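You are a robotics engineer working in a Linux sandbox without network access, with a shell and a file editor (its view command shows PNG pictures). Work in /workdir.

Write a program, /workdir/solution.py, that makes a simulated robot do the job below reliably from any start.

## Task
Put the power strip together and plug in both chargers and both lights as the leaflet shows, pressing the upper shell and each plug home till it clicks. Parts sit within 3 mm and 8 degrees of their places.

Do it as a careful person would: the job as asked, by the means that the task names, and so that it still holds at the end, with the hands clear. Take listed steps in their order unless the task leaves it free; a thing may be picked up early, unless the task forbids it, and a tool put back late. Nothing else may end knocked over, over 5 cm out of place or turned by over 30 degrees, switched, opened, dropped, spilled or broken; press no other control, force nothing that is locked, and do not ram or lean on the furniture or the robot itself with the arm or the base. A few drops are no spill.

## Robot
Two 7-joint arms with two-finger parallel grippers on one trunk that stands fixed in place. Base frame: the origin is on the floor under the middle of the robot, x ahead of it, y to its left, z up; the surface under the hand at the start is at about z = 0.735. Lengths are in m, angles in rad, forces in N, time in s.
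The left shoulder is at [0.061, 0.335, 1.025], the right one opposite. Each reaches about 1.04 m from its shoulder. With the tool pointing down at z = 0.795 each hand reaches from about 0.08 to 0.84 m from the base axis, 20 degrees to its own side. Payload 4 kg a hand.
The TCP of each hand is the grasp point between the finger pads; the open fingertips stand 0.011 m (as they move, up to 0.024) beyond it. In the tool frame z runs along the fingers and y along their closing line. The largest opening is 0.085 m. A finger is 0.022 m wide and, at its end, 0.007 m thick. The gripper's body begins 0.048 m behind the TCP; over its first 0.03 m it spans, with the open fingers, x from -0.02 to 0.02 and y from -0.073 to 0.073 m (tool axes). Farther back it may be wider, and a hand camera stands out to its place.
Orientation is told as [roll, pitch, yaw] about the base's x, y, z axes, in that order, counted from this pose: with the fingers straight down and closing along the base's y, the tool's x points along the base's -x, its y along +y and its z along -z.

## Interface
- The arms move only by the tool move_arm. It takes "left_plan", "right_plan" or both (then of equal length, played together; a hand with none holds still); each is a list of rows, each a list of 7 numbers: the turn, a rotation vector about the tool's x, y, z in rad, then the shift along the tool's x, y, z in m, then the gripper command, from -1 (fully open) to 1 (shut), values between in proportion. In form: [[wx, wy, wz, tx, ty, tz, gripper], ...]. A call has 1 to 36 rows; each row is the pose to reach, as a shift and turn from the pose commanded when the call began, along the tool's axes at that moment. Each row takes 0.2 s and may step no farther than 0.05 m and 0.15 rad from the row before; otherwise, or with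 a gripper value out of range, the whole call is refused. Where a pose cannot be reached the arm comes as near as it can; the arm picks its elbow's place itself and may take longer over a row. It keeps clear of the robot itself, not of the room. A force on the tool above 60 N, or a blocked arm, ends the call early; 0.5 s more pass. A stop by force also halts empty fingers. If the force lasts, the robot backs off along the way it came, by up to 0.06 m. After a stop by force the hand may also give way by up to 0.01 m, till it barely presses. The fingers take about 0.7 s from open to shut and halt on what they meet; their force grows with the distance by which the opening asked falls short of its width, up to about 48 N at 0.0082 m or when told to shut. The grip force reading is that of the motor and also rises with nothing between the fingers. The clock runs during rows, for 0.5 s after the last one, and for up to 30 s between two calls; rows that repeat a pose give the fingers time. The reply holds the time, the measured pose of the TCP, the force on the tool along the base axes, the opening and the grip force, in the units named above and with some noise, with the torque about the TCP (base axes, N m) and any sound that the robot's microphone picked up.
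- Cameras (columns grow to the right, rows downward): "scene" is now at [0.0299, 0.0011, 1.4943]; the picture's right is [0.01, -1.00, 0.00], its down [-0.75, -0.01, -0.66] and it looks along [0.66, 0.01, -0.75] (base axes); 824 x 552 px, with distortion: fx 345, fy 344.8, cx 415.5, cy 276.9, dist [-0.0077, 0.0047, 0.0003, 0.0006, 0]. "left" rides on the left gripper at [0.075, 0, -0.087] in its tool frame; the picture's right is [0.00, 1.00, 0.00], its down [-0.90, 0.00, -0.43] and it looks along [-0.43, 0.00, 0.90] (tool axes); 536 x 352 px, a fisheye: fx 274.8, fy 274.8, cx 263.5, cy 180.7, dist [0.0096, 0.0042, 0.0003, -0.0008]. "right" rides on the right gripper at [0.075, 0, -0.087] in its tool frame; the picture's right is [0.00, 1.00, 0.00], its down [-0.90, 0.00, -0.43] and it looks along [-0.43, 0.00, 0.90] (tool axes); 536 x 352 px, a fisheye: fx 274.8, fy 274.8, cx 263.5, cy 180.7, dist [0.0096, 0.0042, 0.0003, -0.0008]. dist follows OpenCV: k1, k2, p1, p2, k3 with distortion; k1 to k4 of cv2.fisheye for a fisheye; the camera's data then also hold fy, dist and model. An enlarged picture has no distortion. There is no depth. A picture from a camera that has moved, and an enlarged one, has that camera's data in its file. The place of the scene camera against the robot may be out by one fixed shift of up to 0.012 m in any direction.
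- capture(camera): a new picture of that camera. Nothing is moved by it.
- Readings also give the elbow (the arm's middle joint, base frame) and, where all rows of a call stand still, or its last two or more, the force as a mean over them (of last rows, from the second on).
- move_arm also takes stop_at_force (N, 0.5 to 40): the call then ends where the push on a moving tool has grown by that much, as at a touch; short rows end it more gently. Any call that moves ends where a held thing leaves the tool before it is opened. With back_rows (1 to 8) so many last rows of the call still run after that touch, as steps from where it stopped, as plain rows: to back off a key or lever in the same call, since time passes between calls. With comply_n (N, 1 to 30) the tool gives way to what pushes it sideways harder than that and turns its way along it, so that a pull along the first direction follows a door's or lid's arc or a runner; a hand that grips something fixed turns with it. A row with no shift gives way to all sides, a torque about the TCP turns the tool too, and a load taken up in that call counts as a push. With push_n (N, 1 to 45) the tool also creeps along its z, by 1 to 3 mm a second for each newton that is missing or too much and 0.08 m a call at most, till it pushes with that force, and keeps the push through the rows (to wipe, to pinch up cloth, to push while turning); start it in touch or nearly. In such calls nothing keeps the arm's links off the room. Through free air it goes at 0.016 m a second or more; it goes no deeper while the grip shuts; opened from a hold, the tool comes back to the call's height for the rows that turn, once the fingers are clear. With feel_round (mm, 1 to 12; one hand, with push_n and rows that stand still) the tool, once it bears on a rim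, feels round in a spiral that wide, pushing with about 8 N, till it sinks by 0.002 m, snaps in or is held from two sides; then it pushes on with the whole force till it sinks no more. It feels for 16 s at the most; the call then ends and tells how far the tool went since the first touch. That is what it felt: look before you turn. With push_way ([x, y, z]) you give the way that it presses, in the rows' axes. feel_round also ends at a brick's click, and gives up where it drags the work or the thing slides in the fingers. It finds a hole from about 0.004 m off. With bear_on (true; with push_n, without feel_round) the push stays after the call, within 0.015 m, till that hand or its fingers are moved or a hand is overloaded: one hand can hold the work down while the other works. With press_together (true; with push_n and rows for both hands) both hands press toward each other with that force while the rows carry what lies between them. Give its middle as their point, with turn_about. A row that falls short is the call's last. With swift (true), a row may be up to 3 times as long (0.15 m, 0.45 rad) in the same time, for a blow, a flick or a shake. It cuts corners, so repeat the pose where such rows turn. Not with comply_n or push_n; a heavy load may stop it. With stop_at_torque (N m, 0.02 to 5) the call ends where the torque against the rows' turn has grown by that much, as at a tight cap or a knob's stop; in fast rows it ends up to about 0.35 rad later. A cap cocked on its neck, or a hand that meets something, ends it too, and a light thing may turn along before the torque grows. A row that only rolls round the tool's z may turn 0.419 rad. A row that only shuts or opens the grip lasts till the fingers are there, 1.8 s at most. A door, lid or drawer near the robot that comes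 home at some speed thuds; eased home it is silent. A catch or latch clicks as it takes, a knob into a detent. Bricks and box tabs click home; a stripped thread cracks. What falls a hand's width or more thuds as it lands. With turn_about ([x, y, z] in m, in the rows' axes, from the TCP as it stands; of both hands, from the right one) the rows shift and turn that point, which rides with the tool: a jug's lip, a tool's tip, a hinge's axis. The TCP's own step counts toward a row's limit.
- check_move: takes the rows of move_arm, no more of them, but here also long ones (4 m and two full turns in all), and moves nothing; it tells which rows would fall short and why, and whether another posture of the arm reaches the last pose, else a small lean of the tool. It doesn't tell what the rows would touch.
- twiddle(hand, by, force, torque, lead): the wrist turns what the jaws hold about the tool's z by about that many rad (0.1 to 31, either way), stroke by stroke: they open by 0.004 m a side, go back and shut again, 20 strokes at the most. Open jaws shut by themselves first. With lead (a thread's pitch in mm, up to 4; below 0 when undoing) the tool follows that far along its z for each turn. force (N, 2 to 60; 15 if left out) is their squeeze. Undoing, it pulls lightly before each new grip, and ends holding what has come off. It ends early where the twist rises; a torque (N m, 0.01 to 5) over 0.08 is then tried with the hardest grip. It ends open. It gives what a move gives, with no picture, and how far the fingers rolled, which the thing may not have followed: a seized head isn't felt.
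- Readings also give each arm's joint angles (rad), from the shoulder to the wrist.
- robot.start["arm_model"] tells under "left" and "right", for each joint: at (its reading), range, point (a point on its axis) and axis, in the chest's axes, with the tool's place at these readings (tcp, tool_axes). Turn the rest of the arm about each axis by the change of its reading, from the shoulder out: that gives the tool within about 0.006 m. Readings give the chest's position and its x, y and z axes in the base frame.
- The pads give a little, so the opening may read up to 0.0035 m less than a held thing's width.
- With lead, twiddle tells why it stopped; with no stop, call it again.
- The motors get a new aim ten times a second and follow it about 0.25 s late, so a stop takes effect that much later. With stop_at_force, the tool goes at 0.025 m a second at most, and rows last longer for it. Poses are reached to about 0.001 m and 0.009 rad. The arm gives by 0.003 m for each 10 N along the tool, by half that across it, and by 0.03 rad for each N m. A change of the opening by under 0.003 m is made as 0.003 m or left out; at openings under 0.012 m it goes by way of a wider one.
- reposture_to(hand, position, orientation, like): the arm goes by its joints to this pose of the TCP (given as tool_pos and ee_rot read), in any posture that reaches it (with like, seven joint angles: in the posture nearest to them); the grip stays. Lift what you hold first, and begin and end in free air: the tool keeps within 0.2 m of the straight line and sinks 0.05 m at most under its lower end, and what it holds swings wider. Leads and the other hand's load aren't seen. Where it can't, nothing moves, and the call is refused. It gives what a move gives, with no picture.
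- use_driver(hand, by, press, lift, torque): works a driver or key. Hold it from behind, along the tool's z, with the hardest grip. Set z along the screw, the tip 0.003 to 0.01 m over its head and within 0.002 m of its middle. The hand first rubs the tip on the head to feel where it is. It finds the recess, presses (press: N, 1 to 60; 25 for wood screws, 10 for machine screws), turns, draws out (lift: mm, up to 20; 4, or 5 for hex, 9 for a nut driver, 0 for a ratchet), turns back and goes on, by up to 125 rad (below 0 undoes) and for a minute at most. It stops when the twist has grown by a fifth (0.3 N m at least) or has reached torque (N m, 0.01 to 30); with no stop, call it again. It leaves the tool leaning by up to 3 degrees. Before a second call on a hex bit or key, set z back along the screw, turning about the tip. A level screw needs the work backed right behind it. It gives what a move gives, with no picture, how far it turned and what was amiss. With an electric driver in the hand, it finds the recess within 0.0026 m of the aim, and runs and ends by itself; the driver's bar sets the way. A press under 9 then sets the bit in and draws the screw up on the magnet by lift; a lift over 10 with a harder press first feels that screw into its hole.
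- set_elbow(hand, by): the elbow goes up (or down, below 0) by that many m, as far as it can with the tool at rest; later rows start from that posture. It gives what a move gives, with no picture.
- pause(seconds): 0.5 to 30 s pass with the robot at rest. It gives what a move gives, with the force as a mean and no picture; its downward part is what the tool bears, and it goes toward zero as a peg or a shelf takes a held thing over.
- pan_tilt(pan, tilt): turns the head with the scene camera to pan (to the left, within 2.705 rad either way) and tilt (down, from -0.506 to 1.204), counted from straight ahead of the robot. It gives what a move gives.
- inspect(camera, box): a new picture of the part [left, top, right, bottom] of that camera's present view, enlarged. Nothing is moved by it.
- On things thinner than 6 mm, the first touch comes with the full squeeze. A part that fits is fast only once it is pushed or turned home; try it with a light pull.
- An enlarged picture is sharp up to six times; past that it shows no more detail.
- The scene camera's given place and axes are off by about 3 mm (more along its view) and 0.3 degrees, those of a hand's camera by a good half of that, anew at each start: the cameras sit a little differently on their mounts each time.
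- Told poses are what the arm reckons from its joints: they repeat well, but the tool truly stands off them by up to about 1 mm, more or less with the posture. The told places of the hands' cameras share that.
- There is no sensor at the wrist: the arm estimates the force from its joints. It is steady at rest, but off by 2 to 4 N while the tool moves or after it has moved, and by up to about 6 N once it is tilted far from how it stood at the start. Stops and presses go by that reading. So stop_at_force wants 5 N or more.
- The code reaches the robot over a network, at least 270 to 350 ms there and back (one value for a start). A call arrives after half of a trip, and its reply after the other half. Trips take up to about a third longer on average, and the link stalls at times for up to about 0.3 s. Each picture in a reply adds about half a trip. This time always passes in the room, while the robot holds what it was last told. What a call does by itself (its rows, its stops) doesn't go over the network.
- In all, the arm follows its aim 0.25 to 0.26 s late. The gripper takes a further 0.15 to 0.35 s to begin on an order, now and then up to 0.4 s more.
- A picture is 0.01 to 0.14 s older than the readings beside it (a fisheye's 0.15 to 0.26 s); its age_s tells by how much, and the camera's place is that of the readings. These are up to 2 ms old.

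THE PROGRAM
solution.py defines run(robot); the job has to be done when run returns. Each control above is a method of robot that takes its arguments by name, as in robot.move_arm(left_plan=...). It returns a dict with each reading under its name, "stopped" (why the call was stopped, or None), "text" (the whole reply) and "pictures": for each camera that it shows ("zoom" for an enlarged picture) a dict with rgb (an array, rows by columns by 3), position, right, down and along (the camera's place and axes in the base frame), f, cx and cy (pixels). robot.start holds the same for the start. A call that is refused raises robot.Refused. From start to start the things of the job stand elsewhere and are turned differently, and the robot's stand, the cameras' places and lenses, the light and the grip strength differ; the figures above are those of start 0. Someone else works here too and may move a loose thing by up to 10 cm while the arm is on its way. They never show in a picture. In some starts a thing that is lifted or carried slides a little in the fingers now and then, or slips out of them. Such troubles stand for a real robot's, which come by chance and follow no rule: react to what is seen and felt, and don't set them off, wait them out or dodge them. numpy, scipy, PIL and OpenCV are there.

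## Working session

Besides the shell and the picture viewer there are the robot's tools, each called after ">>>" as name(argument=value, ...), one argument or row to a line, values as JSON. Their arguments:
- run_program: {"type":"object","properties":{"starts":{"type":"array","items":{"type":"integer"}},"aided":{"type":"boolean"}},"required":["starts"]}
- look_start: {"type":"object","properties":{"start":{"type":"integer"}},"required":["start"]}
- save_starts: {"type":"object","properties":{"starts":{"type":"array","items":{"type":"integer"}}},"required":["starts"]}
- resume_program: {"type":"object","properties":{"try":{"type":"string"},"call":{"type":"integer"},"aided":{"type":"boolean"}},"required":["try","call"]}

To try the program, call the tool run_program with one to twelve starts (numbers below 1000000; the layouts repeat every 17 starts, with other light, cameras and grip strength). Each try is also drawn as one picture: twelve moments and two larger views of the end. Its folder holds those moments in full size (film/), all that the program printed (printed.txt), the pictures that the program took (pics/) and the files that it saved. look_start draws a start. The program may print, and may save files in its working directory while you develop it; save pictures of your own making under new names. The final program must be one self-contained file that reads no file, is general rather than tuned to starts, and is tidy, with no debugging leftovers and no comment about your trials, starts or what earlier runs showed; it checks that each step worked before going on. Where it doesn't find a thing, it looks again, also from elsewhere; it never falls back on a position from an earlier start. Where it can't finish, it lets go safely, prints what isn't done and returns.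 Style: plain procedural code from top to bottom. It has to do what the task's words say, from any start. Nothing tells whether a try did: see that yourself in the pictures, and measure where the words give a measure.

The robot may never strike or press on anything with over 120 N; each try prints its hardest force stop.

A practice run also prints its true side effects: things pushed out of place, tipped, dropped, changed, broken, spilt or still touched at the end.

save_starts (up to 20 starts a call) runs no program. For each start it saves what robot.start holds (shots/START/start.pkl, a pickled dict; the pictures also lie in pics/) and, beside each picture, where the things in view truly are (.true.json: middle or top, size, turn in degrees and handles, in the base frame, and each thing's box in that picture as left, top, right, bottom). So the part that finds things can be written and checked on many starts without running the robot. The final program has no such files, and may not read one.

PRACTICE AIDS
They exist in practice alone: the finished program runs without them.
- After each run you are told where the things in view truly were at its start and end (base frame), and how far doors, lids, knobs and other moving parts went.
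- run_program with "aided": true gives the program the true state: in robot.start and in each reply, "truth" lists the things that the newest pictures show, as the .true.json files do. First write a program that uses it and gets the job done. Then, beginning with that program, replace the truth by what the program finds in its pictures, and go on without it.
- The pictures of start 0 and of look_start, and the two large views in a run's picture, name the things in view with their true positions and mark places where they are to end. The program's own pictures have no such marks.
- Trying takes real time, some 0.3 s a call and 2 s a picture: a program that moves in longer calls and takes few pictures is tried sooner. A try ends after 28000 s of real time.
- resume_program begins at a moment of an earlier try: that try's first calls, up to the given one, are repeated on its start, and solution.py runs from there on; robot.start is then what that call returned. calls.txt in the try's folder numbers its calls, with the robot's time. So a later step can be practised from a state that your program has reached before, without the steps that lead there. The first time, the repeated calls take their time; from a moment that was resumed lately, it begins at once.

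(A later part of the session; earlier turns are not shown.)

```bash
cd /workdir && cat src/h_look.py; cat dev/inject.py dev/x_bardrop.py dev/debug.py dev/lg.sh
```

```text
# ---------------------------------------------------------------------------
# Looking: with the head camera over the whole table, with the hand cameras from close by.
# ---------------------------------------------------------------------------

LEAST_MERIT = 0.35
LEAST_WEIGHT = 5.0
SEARCH_ORDER = {"upper shell": 1, "contact bar": 2, "socket insert": 3}
CLOSED_STRIP = shape(
    [block(270, 54, (SHELL_FLOOR, STRIP_TOP - 0.1), "grey")] + JIG["solids"][:10],
    [(rectangle(x, 0, STRIP_TOP - 0.1, length, width), "grey") for x, length, width in WINDOWS]
    + [(circle(x, y, STRIP_TOP - 0.2, 2.7), "grey") for x in SOCKETS for y in (-9.5, 9.5)]
    + [(rectangle(108, 0, STRIP_TOP - 0.2, 5, 12.8), "teal")], even=False)


def tint(world, camera, views):
    cast = np.mean([colour_cast(view) for view in views], 0)
    world[camera]["cast"] = world[camera]["cast"] * cast
    for view in views:
        view["image"] /= np.float32(cast)


def scene_views(world):
    """Two overlapping enlarged pictures of the board and the table around it, with the arms out of the way."""
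    for hand in HANDS:
        park(world, hand)
    return [enlarge(world, "scene", apply(world["strip"], [(x, y, 0) for x in span for y in (-120, 300)]))
            for span in ((-430, 100), (-40, 520))]


def calibrate(world, hand):
    """Finds the error of a hand camera's mount, and the strip's exact place, from three sides of the jig."""
    views, side = [], SIDE[hand]
    for yaw, x in ((0.25, -100), (QUARTER, -130), (np.pi, -80)):
        travel(world, hand, tool_pose(apply(world["strip"], (side * x, 0, 92)), side * yaw), FULL_OPENING)
        views.append(enlarge(world, hand, apply(world["strip"], rectangle(-105 * side, 0, 3, 90, 90))))
    tint(world, hand, views)
    world["strip"] = find_jig(world["strip"], views[0])
    error, world["strip"], score = correct_camera(world, views, (2, 2, 2, 0.3, 0.3, 0.3, 8, 8, 1),
                                                  (8, 4, 2, 2, 1, 1, 0.7, 0.7))
    if score < 0.3:
        raise Trouble(f"the {hand} hand's camera doesn't find the jig")
    world[hand]["mount_error"] = world[hand]["mount_error"] @ error


def get_bearings(world):
    """Finds the board, the leaflet and the parts, and the errors of the three cameras."""
    for hand in HANDS:
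        unwind(world, hand)
    whole = enlarge(world, "scene", [(x, y, TABLE_HEIGHT) for x in (450, 950) for y in (-600, 600)])
    tint(world, "scene", [whole])
    world["strip"] = seen = find_board(whole)[0]
    world["leaflet"] = seen @ LEAFLET_PLACE
    views = scene_views(world)
    for hand in HANDS:
        calibrate(world, hand)
    for view in views:
        view["pose"] = world["strip"] @ inv(seen) @ view["pose"]
    correct_camera(world, views, (3, 3, 5, 0.3, 0.3, 0.3, 1e-3, 1e-3, 1e-3), (10, 5, 2, 1))
    world["scene"]["mount_error"] = inv(views[0]["told"]) @ views[0]["pose"]
    whole["pose"] = whole["told"] @ world["scene"]["mount_error"]
    place = world["strip"] @ LEAFLET_PLACE
    found, score, _ = fit_pose(LEAFLET, place, [whole], (15, 10, 1, 2, 0.5, 3), reaches=(30, 10, 4, 2))
    world["leaflet"] = found if score > 0.15 else place
    survey(world, views)
    for kind, axis in (("contact bar", -EY), ("socket insert", EX)):
        things = [thing for thing in world["things"] if thing["kind"] == kind and thing["pose"] is not None]
        finds = [{key: thing[key] for key in ("pose", "last", "flat")} for thing in things]
        finds.sort(key=lambda find: (inv(world["strip"]) @ find["pose"])[:3, 3] @ axis)
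        for thing, find in zip(things, finds):
            thing.update(find)
    world["ready"] = True


def clips_up(pose, view):
    """A contact bar's pose, turned over if it stands on its head or shows its copper clips along the other edge."""
    def worth(pose):
        pixels = project(view, apply(inv(view["pose"]) @ pose, CLIPS))
        redness = chroma(cv2.remap(view["image"], np.float32([pixels]), None, cv2.INTER_LINEAR))[..., 0]
        return redness.mean() + pose[2, 2] ** 5

    return max(pose, pose @ frame((0, 0, 14), np.pi * EX), key=worth)


def note_pose(world, thing, pose, views):
    """Takes a fitted pose as a thing's own: laid flat where the pictures allow it, and not turned end for end."""
    body, others = body_of(thing), scenery(world, thing)
    middle = apply(pose, body["middle"])
    up = pose[:3, np.abs(pose[2, :3]).argmax()]
    thing["flat"] = thing["measured"] = False
    if abs(up[2]) > np.cos(0.25):
        flat = moved(pose, turn=np.cross(up, EZ) / up[2] * abs(up[2]) ** 0.667, about=middle)
        gap = min(apply(flat, body["skin"])[:, 2].min(), flat[2, 3]) - support_height(world, middle)
        ray = middle - views[0]["pose"][:3, 3]
        in_holder = thing["kind"] == "stick lamp" and flat[2, 2] > 0.9
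        lying = -12 < gap < 7 and not in_holder and not over_strip(world, middle)
        flat = moved(flat, -gap * lying * ray / min(ray[2], -30))
        flat, score, _ = fit_pose(body, flat, views, (2, 2, 0.3 if lying else 3, 0.1, 0.1, 5), others, (2.5, 1, 0.8))
        if score > 0.85 * fit_pose(body, pose, views, (1, 1, 1, 2, 2, 2), others, (0.8,))[1]:
            pose, thing["flat"] = flat, not over_strip(world, middle)
    if thing["kind"] == "contact bar":
        pose = clips_up(pose, views[0])
    before = thing.get("last", world["strip"])
    if body["even"] and pose[:3, 0] @ before[:3, 0] + pose[:3, 1] @ before[:3, 1] < 0:
        pose = pose @ frame(turn=(0, 0, np.pi))
    thing["pose"] = thing["last"] = pose


def in_sight(world, thing):
    """Whether a thing isn't covered by parts that went in after it."""
    if not thing["done"] or "clicks" in KINDS[thing["kind"]]:
        return True
    return not is_done(world, "socket insert" if thing["kind"] == "contact bar" else "upper shell")


def survey(world, views):
    """Checks things against pictures of the whole board, and looks for those that aren't where they were.

    A part that was put in counts as undone only if it is plainly seen elsewhere.
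    """
    doubtful = []
    for thing in world["things"]:
        if thing["pose"] is None or in_sight(world, thing) and max(
                judge(thing, thing["pose"], view, scenery(world, thing), (1, 1, 1, 2, 2, 2), (2, 1))[1]
                for view in views) < 0.45:
            doubtful.append(thing)
    for thing in doubtful:
        thing["pose"] = thing["pose"] if thing["done"] else None
    for thing in sorted(doubtful, key=lambda thing: (thing["done"], SEARCH_ORDER.get(thing["kind"], 0))):
        finds = [(*search_view(world, thing, view, apply(world["strip"], (0, 90, 15)), 560), view) for view in views]
        pose, merit, weight, view = max(finds, key=lambda find: find[2])
        if thing["done"] and merit > 0.6 and weight > 4 * LEAST_WEIGHT:
            thing["done"] = alike(body_of(thing), pose, thing["pose"], 10, np.inf if body_of(thing)["even"] else 0.3)
        if not thing["done"] and merit > LEAST_MERIT and weight > LEAST_WEIGHT:
            note_pose(world, thing, pose, [view])


def share_shown(thing, pose, view):
    """How much of a thing at a pose lies in a hand's picture, and how much of it the hand leaves in sight."""
    points = apply(pose, surface_points(body_of(thing)["solids"], [8] * 9))
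    inside = in_picture(view, project(view, apply(inv(view["pose"]), points)))
    return inside.mean(), (inside & ~hidden_by(*view["hand"][0], view["pose"][:3, 3], points)).mean()


def refit(world, thing, view, radius):
    """Measures a thing in a close picture, where it was or near there. Returns whether it is seen."""
    body, others = body_of(thing), scenery(world, thing)
    pose, merit, weight = judge_both_ways(thing, thing["pose"], view, others, (3, 3, 3, 8, 8, 8), (6, 2.5, 1, 0.8))
    if merit < 0.6 or thing["fallen"] or not thing["flat"] or not alike(body, pose, thing["pose"], 5, 0.2):
        rival = search_view(world, thing, view, centre_of(thing), radius)
        if rival[2] > 1.15 * max(weight, 0):
            pose, merit, weight = rival
    seen = merit > LEAST_MERIT and weight > LEAST_WEIGHT and (
        alike(body, pose, thing["pose"], 15, 0.5)
        or alike(body, pose, thing["pose"], radius, np.inf) and share_shown(thing, pose, view)[0] > 0.95)
    if seen:
        note_pose(world, thing, pose, [view])
        thing.update(measured=True, missed=[])
    return seen


def neighbours(world, thing, gap):
    """The other loose things within a gap of a thing, the nearest first."""
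    others = [other for other in left_to_do(world) if other is not thing and other["pose"] is not None]
    skin = apply(thing["pose"], body_of(thing)["skin"])
    gaps = [distance_to(body_of(other), other["pose"], skin).min() for other in others]
    return [others[index] for index in np.argsort(gaps) if gaps[index] < gap]


def look_closely(world, hand, thing):
    """Measures a thing, and the loose things beside it, with a hand's camera."""
    beside = neighbours(world, thing, 22)
    points = [apply(each["pose"], body_of(each)["skin"]) for each in [thing] + beside]
    unsure = thing["fallen"] and not thing["measured"]
    view = enlarge(world, hand, np.vstack(points), 45 if unsure else 10 if beside else 22)
    if not refit(world, thing, view, 60 if unsure else 40):
        thing["missed"].append(centre_of(thing))
        thing.update(pose=None, fallen=thing["fallen"] or len(thing["missed"]) > 1)
        raise Trouble(f"the {thing['kind']} isn't where it was")
    for other in beside:
        if share_shown(other, other["pose"], view)[1] > 0.7:
            refit(world, other, view, 15)


def look_from_above(world, point, distance):
    """Brings the camera of the hand that can do it most easily over a point. Returns that hand."""
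    options = []
    for hand, yaw, lean in itertools.product(HANDS, np.arange(0.3, 3.4, 0.5), (0, 0.35, 0.7)):
        outward = unit((point - world[hand]["shoulder"]) * (1, 1, 0))
        pose = tool_pose((0, 0, 0), SIDE[hand] * yaw, lean * np.cross(outward, EZ))
        camera = pose @ world[hand]["mount"]
        pose[:3, 3] = point - apply(camera, (0, 0, distance))
        cost = strain(world, hand, pose[:3, :3], pose[None, :3, 3])[0] + 2 * camera[2, 2]
        options.append((cost + off_by(pose, world[hand]["pose"])[0] / 1000, hand, pose))
    cost, hand, pose = min(options, key=lambda option: option[0])
    if np.isinf(cost):
        raise Trouble("neither hand reaches a place to look from")
    travel(world, hand, pose, FULL_OPENING)
    return hand


def make_sure_of(world, thing):
    """Looks at a thing from above, unless it has been measured or plainly lies flat."""
    if not thing["measured"] and (thing["fallen"] or not thing["flat"] or times_missed(thing, thing["pose"])):
        distance = max(190, 1.1 * np.ptp(body_of(thing)["skin"][:, 0]))
        look_closely(world, look_from_above(world, centre_of(thing), distance), thing)


def find_again(world, thing):
    """Looks for a thing with the head camera and then, place by place, with the hand cameras."""
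    survey(world, scene_views(world))
    places = [apply(world["strip"], (x, y, 15)) for x in (-300, -100, 100, 300) for y in (-20, 170)]
    last = thing.get("last", world["strip"])[:3, 3]
    for place in sorted(places, key=lambda place: np.linalg.norm(place - last)):
        if thing["pose"] is not None:
            return
        hand = look_from_above(world, place, 280)
        view = enlarge(world, hand, place + 140 * SIGNS * (1, 1, 0))
        pose, merit, weight = search_view(world, thing, view, place, 200)
        if merit > LEAST_MERIT and weight > LEAST_WEIGHT:
            note_pose(world, thing, pose, [view])
    if thing["pose"] is None:
        raise Trouble(f"the {thing['kind']} is nowhere to be seen")


def arm_error(world, hand):
    """The move from the strip's place to where a hand sees it; it makes up for errors of the arm and its camera."""
    strip, closed = world["strip"], is_done(world, "upper shell")
    view = enlarge(world, hand, apply(strip, [(x, y, 0) for x in (-220, 220) for y in (-60, 170)]))
    others = [(body, pose) for body, pose in scenery(world)[2:]
              if not closed or apply(inv(strip), pose[:3, 3])[2] > STRIP_TOP - 3]
    pose, score, support = fit_pose(CLOSED_STRIP if closed else JIG, strip, [view], (1.5, 1.5, 0.5, 0.6, 0.6, 0.6),
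                                    others, (4.5, 2, 1, 0.7, 0.7), about=view["pose"][:3, 3])
    return pose @ inv(strip) if score > 0.15 and support > 8 else np.eye(4)


def look_at_load(world, hand):
    """Measures how the held thing sits in the fingers; it may have slid or turned between the pads."""
    arm, thing = world[hand], world[hand]["load"]
    held, body = arm["pose"] @ inv(arm["grasp"]), body_of(thing)
    view = enlarge(world, hand, apply(held, body["skin"]), 18)
    across = unit(arm["pose"][:3, 1] * (1, 1, 0))
    axes = axes_frame(arm["pose"][:3, 3], np.cross(across, EZ), across, EZ)
    slides = KINDS[thing["kind"]].get("slides", (6, 0.5, 6, 1, 20, 1))
    firm = np.minimum(slides, (2, 1, 1.5, 1, 3, 1))
    pose, score, support = fit_pose(body, held, [view], firm, (), (4, 1.5, 0.8, 0.6), axes)
    slid = fit_pose(body, held, [view], slides, (), (12, 5, 2, 1, 0.6), axes)
    if slid[2] > 1.15 * support + 2:
        pose, score, support = slid
    if score < 0.2:
        raise Trouble(f"the {thing['kind']} isn't seen in the fingers")
    thing["pose"], arm["grasp"] = pose, inv(pose) @ arm["pose"]


def seated(world, hand, thing, goal):
    """Whether a hand's picture shows a thing at its goal, the right way up."""
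    body = body_of(thing)
    view = enlarge(world, hand, apply(goal, body["skin"]), 15)
    pose, merit, _ = judge_both_ways(thing, goal, view, scenery(world, thing), (2, 2, 3, 5, 5, 5), (4, 1.5, 0.8))
    return merit > 0.45 and alike(body, pose, goal, 2.5, 0.07)

# ---- practice only: drops parts on the way ----
_DROP_KINDS = set(KINDS) - {"contact bar"}
_DROP_SHARE = 0.55
_dice = []
_go = go
def go(world, hand, goal, **options):
    arm = world[hand]; t = arm["load"]
    if not _dice: _dice.append(np.random.default_rng(int(world["robot"].start["pictures"]["scene"]["rgb"].sum())))
    if t and options.get("step") == 32.0 and t["kind"] in _DROP_KINDS and not t.get("injected"):
        t["injected"] = True
        if _dice[0].random() < _DROP_SHARE:
            poses = poses_between(world, hand, arm["aim"], goal, 32.0) + [goal] * 3
            k = min(33, int(_dice[0].integers(0, len(poses) - 3)))
            rows = rows_for(arm["aim"], poses[:k], arm["opening"]) + rows_for(arm["aim"], poses[k:k + 3], arm["width"] + 10)
            note_readings(world, world["robot"].move_arm(**{hand + "_plan": rows}))
            arm.update(aim=arm["pose"], opening=arm["width"])
            dbg("INJECT", t["kind"], "%d/%d" % (k, len(poses) - 3), arm["pose"][:3, 3].round())
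            raise Trouble(f"the {lose_load(arm)['kind']} was dropped for practice")
    return _go(world, hand, goal, **options)
MOST_TRIES = 8
_DROP_KINDS = {"contact bar"}
_DROP_SHARE = 1.0
MOST_TRIES = 7
_ltd = left_to_do
def left_to_do(world):
    return _ltd(world) if _tb.extract_stack()[-2].name != "run" else [thing for thing in world["things"][:2] if not thing["done"]]

# ---- development only ----
import pickle as _pickle, time as _time, traceback as _tb
np.set_printoptions(precision=2, suppress=True, linewidth=200)
_LOG = []
_W = []
_print = print
def dbg(*a):
    with open("log.txt", "a") as f: _print(*a, file=f)
_follow, _enlarge = follow, enlarge
def follow(world, hand, poses, opening=None, touching=False, **options):
    rb = world["robot"]
    r = _follow(world, hand, poses, opening, touching, **options)
    a = world[hand]; L = rb.last
    extra = " | ".join(l for l in L["text"].splitlines() if not re.match("clock|left|right|chest|head|truth|stopped", l))[:200]
    dbg("  #%d t%.0f %s" % (rb.n, L["clock"], hand[0]), a["pose"][:3, 3].round(1), "e", (a["pose"][:3, 3] - poses[-1][:3, 3]).round(1), (1000 * turn_of(a["pose"] @ inv(poses[-1]))).round().astype(int), "F", a["force"].round().astype(int), "w%.1f %.0fN" % (a["width"], L[hand + "_gripper_force"]), *options.values(), "STOP " + r[11:90].replace("the force on the tool changed by as much as was asked", "touch") if r else "", extra)
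    return r
def _state(world):
    return _pickle.loads(_pickle.dumps({k: v for k, v in world.items() if k != "robot"}))
def _flush(): _pickle.dump(_LOG, open("log.pkl", "wb"))
def enlarge(world, camera, points, margin=0.0):
    v = _enlarge(world, camera, points, margin)
    L = world["robot"].last_any
    _LOG.append(dict(n=world["robot"].n, camera=camera, told=v["told"], tool=world[camera]["pose"].copy(), width=world[camera].get("width"), err=world[camera]["mount_error"], truth=L.get("truth"), cast=world[camera]["cast"], state=_state(world), fits=[], tag=_tb.extract_stack()[-2].name))
    _flush()
    dbg("  #%d pic %d %s f %.0f" % (world["robot"].n, len(_LOG) - 1, camera, v["f"]), _LOG[-1]["tag"])
    return v
class _Spy:
    def __init__(self, robot):
        self.r = robot; self.start = robot.start; self.Refused = robot.Refused; self.n = 0; self.last = self.last_any = robot.start
    def __getattr__(self, name):
        def call(**k):
            try: r = getattr(self.r, name)(**k)
            except self.Refused as e:
                dbg("  REFUSED", name, e); raise
            finally: self.n += 1
            self.last_any = r
            if "clock" in r: self.last = r
            if name == "check_move" and "fall short" in r["text"]: dbg("  check:", r["text"][:160])
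            if name == "reposture_to": dbg("  repost", k["hand"], r[k["hand"] + "_joint angles"], r["stopped"])
            return r
        return call
_new_world = new_world
def new_world(robot):
    w = _new_world(_Spy(robot)); _W.append(w); return w
def _name(body):
    return next((k for k, v in KINDS.items() if v["body"] is body), None) or next((k for k, v in globals().items() if v is body), "?")
_fit_pose = fit_pose
def fit_pose(body, pose, views, spread, others=(), reaches=(4, 1.5, 0.8), axes=np.eye(4), **k):
    r = _fit_pose(body, pose, views, spread, others, reaches, axes, **k)
    st = [f.name for f in _tb.extract_stack()]
    if "search_view" not in st and "find_jig" not in st and "survey" not in st and _LOG:
        d = axes[:3, :3].T @ (apply(r[0], body["middle"]) - apply(pose, body["middle"]))
        dbg("     fit", st[-2], _name(body), "d", d.round(1), "deg", np.degrees(axes[:3, :3].T @ turn_of(r[0] @ inv(pose))).round(1), "sc %.2f sup %.0f" % r[1:])
        _LOG[-1]["fits"].append((st[-2], _name(body), pose, r[0])); _flush()
    return r
def _wrap(name, before=None, after=None):
    f = globals()[name]
    def g(*a, **k):
        t = _time.process_time()
        if before: before(*a, **k)
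        r = f(*a, **k)
        if after: after(r, _time.process_time() - t, *a, **k)
        return r
    globals()[name] = g
_NAMES = {'contact bar': 'brass contact bar', 'green charger': 'green travel charger', 'pink charger': 'pink travel charger', 'night light': 'orange night light', 'stick lamp': 'purple stick lamp'}
def _vs_truth(thing):
    tr = _LOG[-1]["truth"] if _LOG else None
    if thing["pose"] is None: return "NONE"
    c = centre_of(thing); s = "%s tilt %.0f" % (c.round(1), np.degrees(np.arccos(np.clip(thing["pose"][2, 2], -1, 1))))
    cand = [x for x in tr or [] if x["name"] == _NAMES.get(thing["kind"], thing["kind"])]
    if not cand: return s
    b = min(cand, key=lambda x: np.linalg.norm(1000 * np.array(x["centre"]) - c))
    return s + " /%s err %s" % (b["tilt"], (c - 1000 * np.array(b["centre"])).round(1))
def _show(w, p, pose):
    def one(T):
        n = pose_numbers(w, p['hand'], T); return f"yaw {np.degrees(n[3]):.0f} lean {np.degrees(np.linalg.norm(n[4:])):.0f}{'H' if T[2,0]>0.05 else 'L' if T[2,0]<-0.05 else ''} r{wrist_turn(w,p['hand'],T)[1]:.0f}"
    return f"{p['hand'][0]} {'' if p['seated'] else 'STAGE '}worth {p['worth']:.1f} w{p['width']:.0f}/{p['opening']:.0f} tip {apply(p['grasp'],(0,0,fingertip(p['width']))).round()} pick {one(pose@p['grasp'])} place {one(p['target']@p['grasp'])}"
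_wrap("advance", before=lambda w, t: (dbg("== %s (call %d)" % (t["kind"], w["robot"].n)), _pickle.dump(_state(w), open("state%d.pkl" % w["robot"].n, "wb"))))
_wrap("choose_plan", after=lambda r, dt, w, t, *a: dbg("  PLAN", t["kind"], r and _show(w, r, t["pose"]), "%.1fs" % dt))
_wrap("seated", after=lambda r, dt, *a: dbg("  SEATED", r))
_wrap("refit", after=lambda r, dt, w, t, *a: dbg("  LOOK", t["kind"], r, _vs_truth(t), "flat" if t.get("flat") else "", "%.1fs" % dt))
_wrap("look_at_load", after=lambda r, dt, w, h, *a: dbg("  LOAD", _vs_truth(w[h]["load"]) if w[h]["load"] else None, r))
_old = {}
_wrap("survey", before=lambda w, v: _old.update({id(t): t["pose"] for t in w["things"]}), after=lambda r, dt, w, v: [dbg("  SURVEY", t["kind"], _vs_truth(t), "flat" if t.get("flat") else "") for t in w["things"] if t["pose"] is None or t["pose"] is not _old[id(t)]] + [dbg("  SURVEYED %.1fs" % dt)])
_wrap("search_view", after=lambda r, dt, w, t, *a: t["done"] and dbg("  DOUBT", t["kind"], "%.2f %.0f" % r[1:]))
_wrap("correct_camera", after=lambda r, dt, *a: dbg("  CAMERA", r[0][:3, 3], np.degrees(turn_of(r[0])), "strip", r[1][:3, 3], np.degrees(turn_of(r[1]))[2].round(2), "sc %.2f" % r[2]))
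def print(*a):
    _print(*a); dbg("PRINT", *a)
_wrap("drag_clear", before=lambda w, t: dbg("  DRAG", t["kind"], centre_of(t).round()))
_wrap("pass_on", before=lambda w, p: dbg("  PASS", _show(w, p["onward"], p["target"])))
#!/bin/bash
# lg.sh <run folder prefix> [from pattern]: compact log
f=$(ls -d /workdir/runs/$1* | head -1)/log.txt
if [ -n "$2" ]; then sed -n "/$2/,\$p" $f; else cat $f; fi | grep -v "fit note_pose" | sed -e 's/  */ /g' -e 's/\[ /[/g' -e 's/\. / /g' -e 's/\.\]/]/g' -e 's/ \]/]/g'
```

```bash
cd /workdir && cat src/e_find.py; ls runs | tail -20; cat dev/ov.py dev/dv.py dev/t_pass.py
```

```text
# ---------------------------------------------------------------------------
# Finding things. A thing is a dict with its kind, its goal, its pose (None while unknown) and its last known pose,
# and tells whether it is done, lies flat, has been measured from close by, or has fallen and may lie any way.
# ---------------------------------------------------------------------------

RESTS = [frame(turn=turn) for turn in ((0, 0, 0), (0, QUARTER, 0), (QUARTER, 0, 0), (np.pi, 0, 0))]


def body_of(thing):
    return KINDS[thing["kind"]]["body"]


def centre_of(thing):
    return apply(thing["pose"], body_of(thing)["middle"])


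def is_done(world, kind):
    return any(thing["done"] for thing in world["things"] if thing["kind"] == kind)


def left_to_do(world):
    return [thing for thing in world["things"] if not thing["done"]]


def scenery(world, *without):
    """Shapes and poses of all that is known to stand on the table."""
    return [(JIG, world["strip"]), (LEAFLET, world["leaflet"])] + [
        (body_of(thing), thing["pose"]) for thing in world["things"]
        if thing["pose"] is not None and not any(thing is other for other in without)]


def nudged(pose, x, about):
    """A pose after a small shift and a turn in hundredths of a radian."""
    return moved(pose, x[:3], np.array(x[3:6]) / 100, about)


def covers_in(view, others):
    back = inv(view["pose"])
    return [(body, back @ pose, 0.5) for body, pose in others + view["hand"]]


def near_things(others, body, pose, reach=60):
    skin = apply(pose, body["skin"][::max(1, len(body["skin"]) // 60)])
    return [(other, place) for other, place in others if distance_to(other, place, skin).min() < reach]


def fit_pose(body, pose, views, spread, others=(), reaches=(4, 1.5, 0.8), axes=np.eye(4), about=None):
    """Lays a shape on its edges. spread holds the shifts and turns (0.01 rad) allowed, along the given axes."""
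    others = near_things(others, body, pose)
    local, pivot = inv(axes) @ pose, apply(inv(axes), apply(pose, body["middle"]) if about is None else about)
    x, score, support = fit_edges(body, views, lambda x, view: inv(view["pose"]) @ axes @ nudged(local, x, pivot),
                                  spread, lambda view: covers_in(view, others), reaches)
    return axes @ nudged(local, x, pivot), score, support


def paint(canvas, body, pose, view, corner=(0, 0), scale=1.0, value=None):
    """Draws a shape's solids from far to near, with their colours' numbers from 1 or with one value."""
    pose = inv(view["pose"]) @ pose
    solids = sorted(body["solids"], key=lambda solid: -np.linalg.norm(apply(pose, solid["middle"])))
    if value is None:
        patches = [(solid["skin"], COLOURS.index(solid["colour"]) + 1) for solid in solids if solid["colour"]]
        patches += [(line, 0) for line, _ in body["holes"] if inv(pose)[2, 3] > line[0, 2]]
    else:
        patches = [(solid["skin"], value) for solid in solids]
    for points, number in patches:
        seen = apply(pose, points)
        if seen[:, 2].max() > 20:
            pixels = np.clip(((project(view, seen) - corner + 0.5) * scale - 0.5) * 8, -3e5, 3e5)
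            cv2.fillConvexPoly(canvas, cv2.convexHull(pixels.astype(np.int32)), number, shift=3)
    return canvas


def evidence(view, body, others, scale):
    """For each colour of a shape, a reduced picture of how much each pixel speaks for it (-0.5 to 0.5)."""
    image = cv2.resize(view["image"], None, fx=scale, fy=scale, interpolation=cv2.INTER_AREA)
    taken = np.zeros(image.shape[:2], np.uint8)
    for value, shapes in ((2, others), (3, view["hand"])):
        for other, pose in shapes:
            paint(taken, other, pose, view, scale=scale, value=1 if other is JIG else value)
    layers = {}
    for colour in {solid["colour"] for solid in body["solids"]} - {None, "steel"}:
        layer = likeness(image, colour) - 0.5
        layer = np.where(image.max(2) < GLARE, layer, np.maximum(layer, -0.05))
        explained = taken >= np.where(chroma(image)[..., 1] > -0.6, 1 if colour in ("grey", "brass") else 2, 2)
        layers[COLOURS.index(colour) + 1] = np.select(
            [taken == 3, explained], [0, np.minimum(layer, -0.1) / 2], layer).astype(np.float32)
    return layers


def colour_match(body, pose, view, others):
    """How well the visible pixels of a shape have its colours, from -1 to 1."""
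    scale = 0.35
    image = cv2.resize(view["image"], None, fx=scale, fy=scale, interpolation=cv2.INTER_AREA)
    numbers = paint(np.zeros(image.shape[:2], np.uint8), body, pose, view, scale=scale)
    inside = in_picture(view, project(view, apply(inv(view["pose"]) @ pose, body["skin"])), -8).mean()
    whole = np.count_nonzero(numbers) * (1.0 if inside > 0.9 else 3.0)
    eye = view["pose"][:3, 3]
    for other, place in view["hand"] + [(other, place) for other, place in others if other is not JIG
                                        and np.linalg.norm(place[:3, 3] - eye) < np.linalg.norm(pose[:3, 3] - eye)]:
        paint(numbers, other, place, view, scale=scale, value=0)
    shown = (numbers > 0) & ((image.max(2) < GLARE) | (numbers == COLOURS.index("grey") + 1))
    return (2 * likeness(image[shown], numbers[shown] - 1) - 1).sum() / max(shown.sum(), 0.4 * whole, 20)


def on_level(view, pixels, height):
    """Where the rays through pixels meet a level plane."""
    rays = np.c_[(np.atleast_2d(pixels) - view["centre"]) / view["f"], np.ones(len(np.atleast_2d(pixels)))]
    rays, eye = rays @ view["pose"][:3, :3].T, view["pose"][:3, 3]
    return eye + rays * (height - eye[2]) / np.minimum(rays[:, 2:], -1e-3)


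def over_strip(world, point):
    return (np.abs(apply(inv(world["strip"]), point)[:2]) < (135, 27)).all()


def support_height(world, point):
    """The height of the table, the board or the strip as far as it is built, under a point."""
    if over_strip(world, point):
        return world["strip"][2, 3] + (STRIP_TOP if is_done(world, "upper shell") else 12.0)
    x, y, _ = apply(inv(world["strip"]), point)
    on_board = distance_to(BOARD, np.eye(4), (x, y, -1)) < 0
    return world["strip"][2, 3] - (0.0 if on_board else BOARD_THICKNESS)


def attitudes(body, tumbled):
    """The ways in which a shape may lie: on one of its sides or, after a fall, also aslant."""
    size = np.linalg.norm(body["skin"] - body["middle"], axis=1).max()
    rests = RESTS
    if tumbled:
        pitches = np.arange(-3, 4) * (np.pi / 7 if size < 50 else 5 / size)
        rolls = np.arange(7 if body["even"] else 12) * np.pi / 6
        rests = [frame(turn=pitch * EY) @ frame(turn=roll * EX) for pitch in pitches for roll in rolls]
    for rest in rests:
        rise = np.ptp(apply(rest, body["skin"])[:, 2]) / 2
        span = np.pi if body["even"] and abs(rest[2, 2]) > 0.999 else 2 * np.pi
        if rise < 42:
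            for yaw in np.arange(0, span, span / np.ceil(span * size / (10 if tumbled else 6))):
                yield frame(rise * EZ, yaw * EZ) @ rest @ frame(-body["middle"])


def blobs(world, view, mask, scale, near, reach):
    """The middles and boxes of the largest patches in a reduced mask that lie on the table near a point."""
    spots = on_level(view, (np.c_[columns, rows] + 0.5) / scale - 0.5, near[2])
    on_table = distance_to(TABLE_TOP, world["strip"], spots) < 0
    mask[rows, columns] = on_table & (np.linalg.norm(spots - near, axis=1) < reach)
    _, _, boxes, centres = cv2.connectedComponentsWithStats(mask)
    per_mm = scale * view["f"] / np.linalg.norm(near - view["pose"][:3, 3])
    least = max(0.15 * boxes[1:, 4].max(initial=0), 30 * per_mm ** 2)
    return [((centres[blob] + 0.5) / scale - 0.5, boxes[blob, :4])
            for blob in 1 + np.argsort(-boxes[1:, 4])[:5] if boxes[blob, 4] >= least]


def guesses(world, kind, view, others, near, radius, tumbled):
    """Likely resting poses of a kind of part in a picture, from its colours alone; the best first."""
    body = KINDS[kind]["body"]
    size = np.linalg.norm(body["skin"] - body["middle"], axis=1).max()
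    per_mm = view["f"] / np.linalg.norm(near - view["pose"][:3, 3])
    scale = min(1.0, (0.9 if size < 100 else 0.5) / per_mm)
    layers = evidence(view, body, others, scale)
    if tumbled and np.ptp(body["skin"], axis=0).min() < 5:
        layers = {number: cv2.dilate(layer, np.ones((5, 5))) for number, layer in layers.items()}
    telling = np.max(list(layers.values()), 0) if tumbled else layers[COLOURS.index(KINDS[kind]["colour"]) + 1]
    mask = cv2.morphologyEx(np.uint8(telling > 0), cv2.MORPH_OPEN, np.ones((3, 3)))
    pad = int(2.6 * size * per_mm * scale)
    layers = {number: np.pad(layer, pad, constant_values=-0.1) for number, layer in layers.items()}
    found, poses = [], list(attitudes(body, tumbled))
    for (pixel, box), pose in itertools.product(blobs(world, view, mask, scale, near, radius + size), poses):
        rise, level = apply(pose, body["middle"])[2], world["strip"][2, 3]
        for _ in range(2):
            level = support_height(world, on_level(view, pixel, level + rise)[0])
        pose = moved(pose, on_level(view, pixel, level + rise)[0] - rise * EZ)
        pixels = project(view, apply(inv(view["pose"]) @ pose, body["skin"]))
        corner = pixels.min(0) - 2 / scale
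        extent = np.minimum(np.ptp(pixels, axis=0) * scale + 5, pad).astype(int)
        stamp = paint(np.zeros(extent[::-1], np.uint8), body, pose, view, corner, scale)
        low, high = box[:2] + pad - extent * 3 // 4, box[:2] + box[2:] + pad + extent * 3 // 4 + 1
        window = np.s_[low[1]:high[1], low[0]:high[0]]
        votes = sum(cv2.matchTemplate(layer[window], (stamp == colour).astype(np.float32), cv2.TM_CCORR)
                    for colour, layer in layers.items())
        _, best, _, place = cv2.minMaxLoc(votes)
        shift = (place + low - pad) / scale - corner
        found.append((best, moved(pose, np.diff(on_level(view, [pixel, pixel + shift], level + rise), axis=0)[0])))
    return [pose for best, pose in sorted(found, key=lambda item: -item[0]) if best > 0]


def alike(body, a, b, gap=10.0, twist=0.45):
    """Whether a shape looks nearly the same in two poses."""
    twists = [off_by(a @ frame(turn=(0, 0, yaw)), b)[1] for yaw in (0, np.pi * body["even"])]
    return np.linalg.norm(apply(a, body["middle"]) - apply(b, body["middle"])) < gap and min(twists) < twist


def judge(thing, pose, view, others, spread, reaches=(4, 1.5, 0.8)):
    """The fitted pose, its merit (about 1 if true, under 0.5 if false) and the weight of its evidence.

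    Upright poses weigh more, unless the thing has fallen and is seen from close by.
    """
    pose, edges, support = fit_pose(body_of(thing), pose, [view], spread, others, reaches)
    colours = max(0.0, 0.2 + 0.8 * colour_match(body_of(thing), pose, view, others))
    upright = 0.03 if thing["fallen"] and view["hand"] else 0.3
    return pose, np.sqrt(2.2 * edges * colours), support * colours * (1 + upright * pose[2, 2])


def judge_both_ways(thing, pose, view, others, spread, reaches):
    """The better of a pose and the same turned head over heels, which may differ by no more than the pins."""
    middle = body_of(thing)["solids"][0]["middle"]
    first = judge(thing, pose, view, others, spread, reaches)
    second = judge(thing, first[0] @ frame(middle, (np.pi, 0, 0)) @ frame(-middle), view, others, spread, reaches)
    return second if second[2] > 1.1 * max(first[2], 0) else first


def times_missed(thing, pose):
    """How often a close look has failed to find a thing at about this place."""
    return sum(np.linalg.norm(apply(pose, body_of(thing)["middle"]) - place) < 20 for place in thing["missed"])


def search_view(world, thing, view, near, radius):
    """The best pose of a thing within a radius of a point, its merit and the weight of its evidence."""
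    body, others = body_of(thing), scenery(world, thing)
    results = [(None, 0.0, 0.0)]
    for tumbled, most in ((False, 12), (True, 24)):
        tried = []
        for guess in guesses(world, thing["kind"], view, others, near, radius, tumbled):
            if times_missed(thing, guess) < 2 and not any(alike(body, guess, pose) for pose in tried):
                tried.append(guess)
                results.append(judge(thing, guess, view, others, (4, 4, 4, 10, 10, 10), (5, 2, 1)))
            if len(tried) == most:
                break
        best = max(results, key=lambda result: result[2])
        if best[0] is not None:
            results.append(judge_both_ways(thing, best[0], view, others, (4, 4, 6, 10, 10, 10), (5, 2, 1)))
        if not thing["fallen"]:
            break
    return max(results, key=lambda result: result[2])


def board_pixels(view):
    mask = cv2.morphologyEx((likeness(view["image"], "blue") > 0.3).astype(np.uint8), cv2.MORPH_OPEN, np.ones((3, 3)))
    count, labels, boxes, _ = cv2.connectedComponentsWithStats(mask)
    if count < 2:
        raise Trouble("the blue work board isn't in view")
    return np.nonzero(labels == 1 + boxes[1:, 4].argmax())


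def colour_cast(view):
    """A camera's tint, from how the board looks in it."""
    colour = np.median(view["image"][board_pixels(view)], 0)
    return colour / colour[1] / BOARD_COLOUR


def find_board(view):
    """The strip's frame from a picture of the whole table, and its edge score."""
    rows, columns = board_pixels(view)
    level = TABLE_HEIGHT + BOARD_THICKNESS
    centre, sides, angle = cv2.minAreaRect(on_level(view, np.c_[columns, rows], level)[:, :2].astype(np.float32))
    yaw = np.radians(angle) + (QUARTER if sides[1] > sides[0] else 0)
    fits = [fit_pose(JIG, frame((*centre, level), (0, 0, yaw + turn)) @ frame(-BOARD["middle"] * (1, 1, 0)), [view],
                     (8, 8, 0.1, 0.1, 0.1, 2), reaches=(15, 6, 3, 2)) for turn in (0, np.pi)]
    return max(fits, key=lambda fit: fit[1])[:2]


def find_jig(strip, view):
    """The strip's frame in a close picture, within a few centimetres of where it was thought to be."""
    fits = [fit_pose(JIG, moved(strip, (x, y, 0)), [view], (6, 6, 1e-3, 1e-3, 1e-3, 1), reaches=(8, 3, 2))
            for x, y in itertools.product(range(-30, 31, 10), repeat=2)]
    return max(fits, key=lambda fit: fit[2])[0]


def correct_camera(world, views, spread, reaches):
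    """Fits the error of a camera's mount, and the strip's place, to pictures of the jig."""
    strip, others = world["strip"], scenery(world)[2:]

    def mount(x):
        return frame(x[:3], x[3:6] / 100)

    def place(x):
        return moved(strip, (x[6], x[7], 0), (0, 0, x[8] / 100))

    x, score, _ = fit_edges(JIG, views, lambda x, view: inv(view["pose"] @ mount(x)) @ place(x), spread,
                            lambda view: covers_in(view, others), reaches)
    for view in views:
        view["pose"] = view["pose"] @ mount(x)
    return mount(x), place(x), score
021_start46
021_start47
021_start48
021_start49
021_start50
021_start51
021_start52
021_start53
021_start54
021_start55
022_start46
022_start50
022_start55
023_start46
024_start46
025_start56
025_start57
026_start40
026_start42
026_start45
# ov.py run start cols scale pic... : overlays of the fits recorded for pictures
exec(open('/workdir/dev/dv.py').read())
def body_named(n): return KINDS[n]['body'] if n in KINDS else globals()[n]
def overlay(e,raw=False):
    v=LV(e); 
    if e['camera']!='scene': v['hand']=[(hand_cover(e['width']),e['tool'])]
    last={}
    for who,name,p0,p in e['fits']: last[name]=p
    im=cv2.imread(e['path'])
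    if not raw: im=draw(v,[(body_named(n),p) for n,p in last.items()],im,covers_in(v,[]))
    cv2.putText(im,f"#{e['n']} {e['tag']}",(4,16),0,0.5,(255,255,255),1)
    return im
if __name__=='__main__':
    L=LOG(int(sys.argv[1]),sys.argv[2])
    mont([overlay(L[int(a.rstrip('r'))],a.endswith('r')) for a in sys.argv[5:]],int(sys.argv[3]),scale=float(sys.argv[4]))
import os
os.environ['OMP_NUM_THREADS']='1'; os.environ['OPENBLAS_NUM_THREADS']='1'
import sys,json,glob
sys.path.insert(0,'/workdir/dev')
for _f in [os.path.basename(p)[:-3] for p in sorted(glob.glob('/workdir/src/*.py'))]:
    import os
    if os.path.exists(f'/workdir/src/{_f}.py'): exec(open(f'/workdir/src/{_f}.py').read())
from pic import load
from mont import mont
np.set_printoptions(precision=2,suppress=True,linewidth=170)
def V(run,n,err=np.eye(4)):
    return make_view(load(glob.glob(f'/workdir/runs/{run:03d}_*/pics/{n:03d}_zoom.png')[0]),err)
def draw(view,items,im=None,covers=(),s=1):
    if im is None: im=cv2.resize(view['image'][:,:,::-1].astype(np.uint8),None,fx=s,fy=s,interpolation=cv2.INTER_CUBIC)
    for body,pose in items:
        pc=inv(view['pose'])@pose
        m=outline(body,pc,view,covers,6/s)
        for u,k in zip(m['pixels'],m['kinds']):
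            u=(u+0.5)*s-0.5
            cv2.circle(im,(int(round(u[0]*8)),int(round(u[1]*8))),7,[(0,255,255),(0,255,0),(0,0,255)][k],-1,cv2.LINE_AA,3)
    return im
def six(x): return frame(x[:3],np.array(x[3:6])/100)
def fit_dims(make,dims,dspread,views,place,spread,rounds=(2,1.2,0.8,0.6,0.5),verbose=True,covers=None):
    """fit dimension dict together with pose numbers"""
    from scipy.spatial import cKDTree
    names=list(dspread); n=len(spread)
    sp=np.r_[spread,[dspread[k] for k in names]]; x=np.zeros(len(sp))
    def body(x):
        d=dict(dims); d.update({k:dims[k]+x[n+i] for i,k in enumerate(names)}); return make(**d),d
    def curves(b,x,v,spc):
        m=outline(b,place(x[:n],v),v,covers(v) if covers else (),spc); return m['pixels'],m['normals'],m
    for reach in rounds:
        b,d=body(x); Q=[]
        for v in views:
            px,nm,m=curves(b,x,v,4); sc=m['scale']; off,st=edges_near(m,int(max(3,reach*sc)))
            w=st*np.exp(-0.5*(off/(0.5*reach*sc))**2); c=w.argmax(1); i=np.arange(len(c))
            ok=w[i,c]>0.02; Q.append((px[ok],nm[ok],off[i,c][ok],w[i,c][ok],sc))
        def res(x):
            b,_=body(x); out=[]
            for v,(p0,n0,off,w,sc) in zip(views,Q):
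                px,nm,_=curves(b,x,v,1.0)
                _,j=cKDTree(np.c_[px,8*nm]).query(np.c_[p0,8*n0])
                sg=np.sign((nm[j]*n0).sum(1))
                out.append(((p0+off[:,None]*n0-px[j])*nm[j]).sum(1)*sg/sc)
            return np.concatenate(out)
        r=res(x); J=np.stack([(res(x+0.05*e)-r)/0.05 for e in np.eye(len(x))],1)
        w=np.concatenate([q[3] for q in Q])*(np.abs(J).max(1)<6)/0.3**2
        H=J.T@(J*w[:,None])+np.diag(sp**-2.); x=x-np.linalg.solve(H,J.T@(w*r)+x/sp**2)
    b,d=body(x); sd=np.sqrt(np.diag(np.linalg.inv(H)))
    if verbose: print('rms',np.sqrt((w*r*r).sum()/w.sum()).round(3),'x',x[:n],' '.join(f'{k}={d[k]:.2f}({sd[n+i]:.2f})' for i,k in enumerate(names)))
    return b,x[:n],d
import pickle
def LOG(run,start='*'):
    d=glob.glob(f'/workdir/runs/{run:03d}_start{start}')[0]; L=pickle.load(open(d+'/log.pkl','rb'))
    fs=sorted(glob.glob(d+'/pics/*_zoom.png'))
    fs=fs[len(fs)-len(L):]
    for e,f in zip(L,fs):
        e['path']=f
        for t in e.get('state',{}).get('things',[]): t.setdefault('fallen',False)
    return L
def LV(e,err=None):
    v=make_view(load(e['path']),e['err'] if err is None else err,e['cast']); v['tool']=e['tool']; v['width']=e['width']; return v

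def SV(start): return LOG(7 if start<9 else 8,start)
exec(open('/workdir/dev/replay.py').read().split("if __name__")[0])
def show(w,p,pose):
    def one(T):
        n=pose_numbers(w,p['hand'],T); return f"yaw {np.degrees(n[3]):.0f} lean {np.degrees(np.linalg.norm(n[4:])):.0f} r{wrist_turn(w,p['hand'],T)[1]:.0f} wound {wrist_turn(w,p['hand'],T)[0]:.1f}"
    return f"{p['hand'][0]} worth {p['worth']:.1f} w{p['width']:.0f}/{p['opening']:.0f} tip {apply(p['grasp'],(0,0,fingertip(p['width']))).round(1)} pick {one(pose@p['grasp'])} place {one(p['target']@p['grasp'])}"
for s,i in ((40,16),(41,16),(44,16),(45,16)):
    e=LOG(19,s)[i]; w=e['state']; v=view_of(e); enlarge=lambda *a,**k: v
    p0=e['fits'][0][2]; t=min([t for t in w['things'][:2] if t['pose'] is not None],key=lambda t:off_by(t['pose'],p0)[0])
    look_closely(w,e['camera'],t)
    for o in w['things'][:2]:
        if o is not t: o['pose']=None
    t0=time.time(); maps=graded_maps(w,t); picks=picks_for(w,t['kind'],t['pose'],maps); P=passing_plans(w,t,picks,maps)
    print(s,len(picks),len(P),'%.1fs'%(time.time()-t0))
    for p in P[:1]: print('  ',show(w,p,t['pose']),'\n     ',show(w,p['onward'],p['target']))
```

```bash
cd /workdir && dev/lg.sh 026_start40 "== contact" | cut -c1-170 | grep -v "^ #.* t[0-9]" | head -80
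```

```text
== contact bar (call 18)
 PLAN contact bar l worth -4.8 w3/17 tip [0 0 12] pick yaw 90 lean 35H r727 place yaw 90 lean 35H r582 1.1s
 #22 pic 9 left f 496 look_closely
 fit judge contact bar d [2.7 0.2 -0.1] deg [-0.2 -0.4 -0.1] sc 0.62 sup 126
 fit judge contact bar d [0 0.1 -0] deg [-0.3 -0 -0] sc 0.62 sup 126
 LOOK contact bar True [777.2 5.1 750.9] tilt 0 /0 err [2.2 0.1 -0.1] flat 0.1s
INJECT contact bar 2/6 [645 -4 820]
PRINT Trouble: the contact bar was dropped for practice
== contact bar (call 28)
 #29 pic 10 scene f 1310 scene_views
 #30 pic 11 scene f 1292 scene_views
 SURVEY contact bar [674.9 -11.6 751] tilt 0 /0 err [-0.1 0.4 -0] flat
 SURVEYED 6.5s
 #32 pic 12 right f 452 look_closely
 fit judge contact bar d [-0 -0.9 -0.4] deg [0.4 0.9 0] sc 0.64 sup 136
 fit judge contact bar d [-0 -0.1 0.1] deg [0.2 0 0] sc 0.64 sup 136
 LOOK contact bar True [674.8 -15.2 763.1] tilt 0 /0 err [-0.2 -3.2 12.1] flat 3.6s
 PLAN contact bar r worth 0.0 w3/17 tip [0 0 7] pick yaw -90 lean 0 r698 place yaw -90 lean 0 r645 0.9s
 #35 pic 13 right f 487 look_closely
 fit judge contact bar d [0.2 3.1 -1.1] deg [-0.2 0.1 -0] sc 0.63 sup 121
 fit judge contact bar d [0 -0 -0.6] deg [-0.4 0 -0] sc 0.61 sup 114
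 LOOK contact bar True [675.1 -12 750.9] tilt 0 /0 err [0.1 0 -0.1] flat 3.2s
 PLAN contact bar r worth 0.1 w3/17 tip [0 0 7] pick yaw -90 lean 0 r699 place yaw -90 lean 0 r645 0.6s
 #38 pic 14 right f 490 look_closely
 fit judge contact bar d [0 -0.3 -0] deg [0.6 -0 -0] sc 0.66 sup 129
 fit judge contact bar d [0 -0 0.1] deg [0.1 -0 -0] sc 0.66 sup 128
 LOOK contact bar True [675.1 -12.1 750.8] tilt 0 /0 err [0.1 -0.1 -0.2] flat 4.3s
 #44 pic 15 right f 400 look_at_load
 fit look_at_load contact bar d [0.3 0.5 -0.3] deg [-0.1 0.1 0.4] sc 0.51 sup 81
 fit look_at_load contact bar d [0.3 0.5 -0.3] deg [-0.1 0.1 0.4] sc 0.51 sup 82
 LOAD [619.1 -22.3 794.7] tilt 0 /1 err [0.1 -0.3 -0.3] None
 #45 pic 16 right f 282 arm_error
 fit arm_error JIG d [0.3 -0.6 -0.4] deg [0.1 0 -0] sc 0.52 sup 152
 #51 pic 17 right f 547 seated
 fit judge contact bar d [-0.5 0.2 0.8] deg [0.8 -0.1 0.1] sc 0.70 sup 138
 fit judge contact bar d [-0 0.1 0.9] deg [0.6 0 0] sc 0.70 sup 137
 SEATED True
== contact bar (call 51)
 PLAN contact bar l worth -1.0 w3/17 tip [0 0 10] pick yaw 90 lean 15H r700 place yaw 90 lean 15H r606 0.7s
 #55 pic 18 left f 499 look_closely
 fit judge contact bar d [1.5 0.3 -0.4] deg [-0.7 -0.4 -0.2] sc 0.62 sup 127
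 fit judge contact bar d [0 0 0] deg [-0.1 -0 -0] sc 0.62 sup 127
 LOOK contact bar True [716.1 5.3 750.9] tilt 0 /0 err [1.1 0.3 -0.1] flat 0.2s
INJECT contact bar 3/4 [600 -16 822]
PRINT Trouble: the contact bar was dropped for practice
== contact bar (call 61)
 #62 pic 19 scene f 1310 scene_views
 #63 pic 20 scene f 1292 scene_views
 SURVEY contact bar [600.1 -23.2 763.9] tilt 90 /90 err [-4.9 -0.2 6.9] 
 SURVEYED 6.3s
 #65 pic 21 right f 447 look_closely
 fit judge contact bar d [3.9 0.1 -3.8] deg [2.6 5.9 1] sc 0.60 sup 186
 fit judge contact bar d [0.3 0 -1] deg [-0.7 0.9 -0.2] sc 0.60 sup 185
 LOOK contact bar True [604.1 -23.1 760.2] tilt 96 /90 err [-0.9 -0.1 3.2] 4.2s
 PLAN contact bar None 0.5s
 DRAG contact bar [604 -23 760]
== contact bar (call 69)
 #72 pic 22 scene f 1310 scene_views
 #73 pic 23 scene f 1292 scene_views
 SURVEY contact bar [581.6 -22 752] tilt 23 /44 err [-0.4 -0 1] 
 SURVEYED 6.7s
 #75 pic 24 right f 457 look_closely
 fit judge contact bar d [-0.6 -0.1 -0.6] deg [0.1 5.9 -0.3] sc 0.50 sup 127
 fit judge contact bar d [0.2 0.1 -0.1] deg [-0.3 4 -0.2] sc 0.49 sup 107
 LOOK contact bar True [581 -22.1 751.4] tilt 29 /44 err [-1 -0.1 0.4] 4.2s
 PLAN contact bar None 0.4s
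 DRAG contact bar [581 -22 751]
== contact bar (call 79)
 #82 pic 25 scene f 1310 scene_views
 #83 pic 26 scene f 1292 scene_views
 SURVEY contact bar [572.6 -20.7 762.3] tilt 53 /52 err [-8.4 1.3 11.3] 
 SURVEYED 6.6s
 #85 pic 27 right f 441 look_closely
 fit judge contact bar d [4.8 -0.8 0.3] deg [1.3 0.7 4] sc 0.35 sup 78
 fit judge contact bar d [0.1 -0.2 -0.4] deg [1.1 0.3 0.3] sc 0.34 sup 78
 LOOK contact bar True [579.5 -22.3 753.7] tilt 33 /52 err [-1.5 -0.3 2.7] 3.7s
 PLAN contact bar None 0.3s
 DRAG contact bar [580 -22 754]
== contact bar (call 89)
 #92 pic 28 scene f 1310 scene_views
```

```bash
cd /workdir && python3 dev/ov.py 26 40 2 1.3 21r 24r 16r 27r
```

```text
(no output)
```

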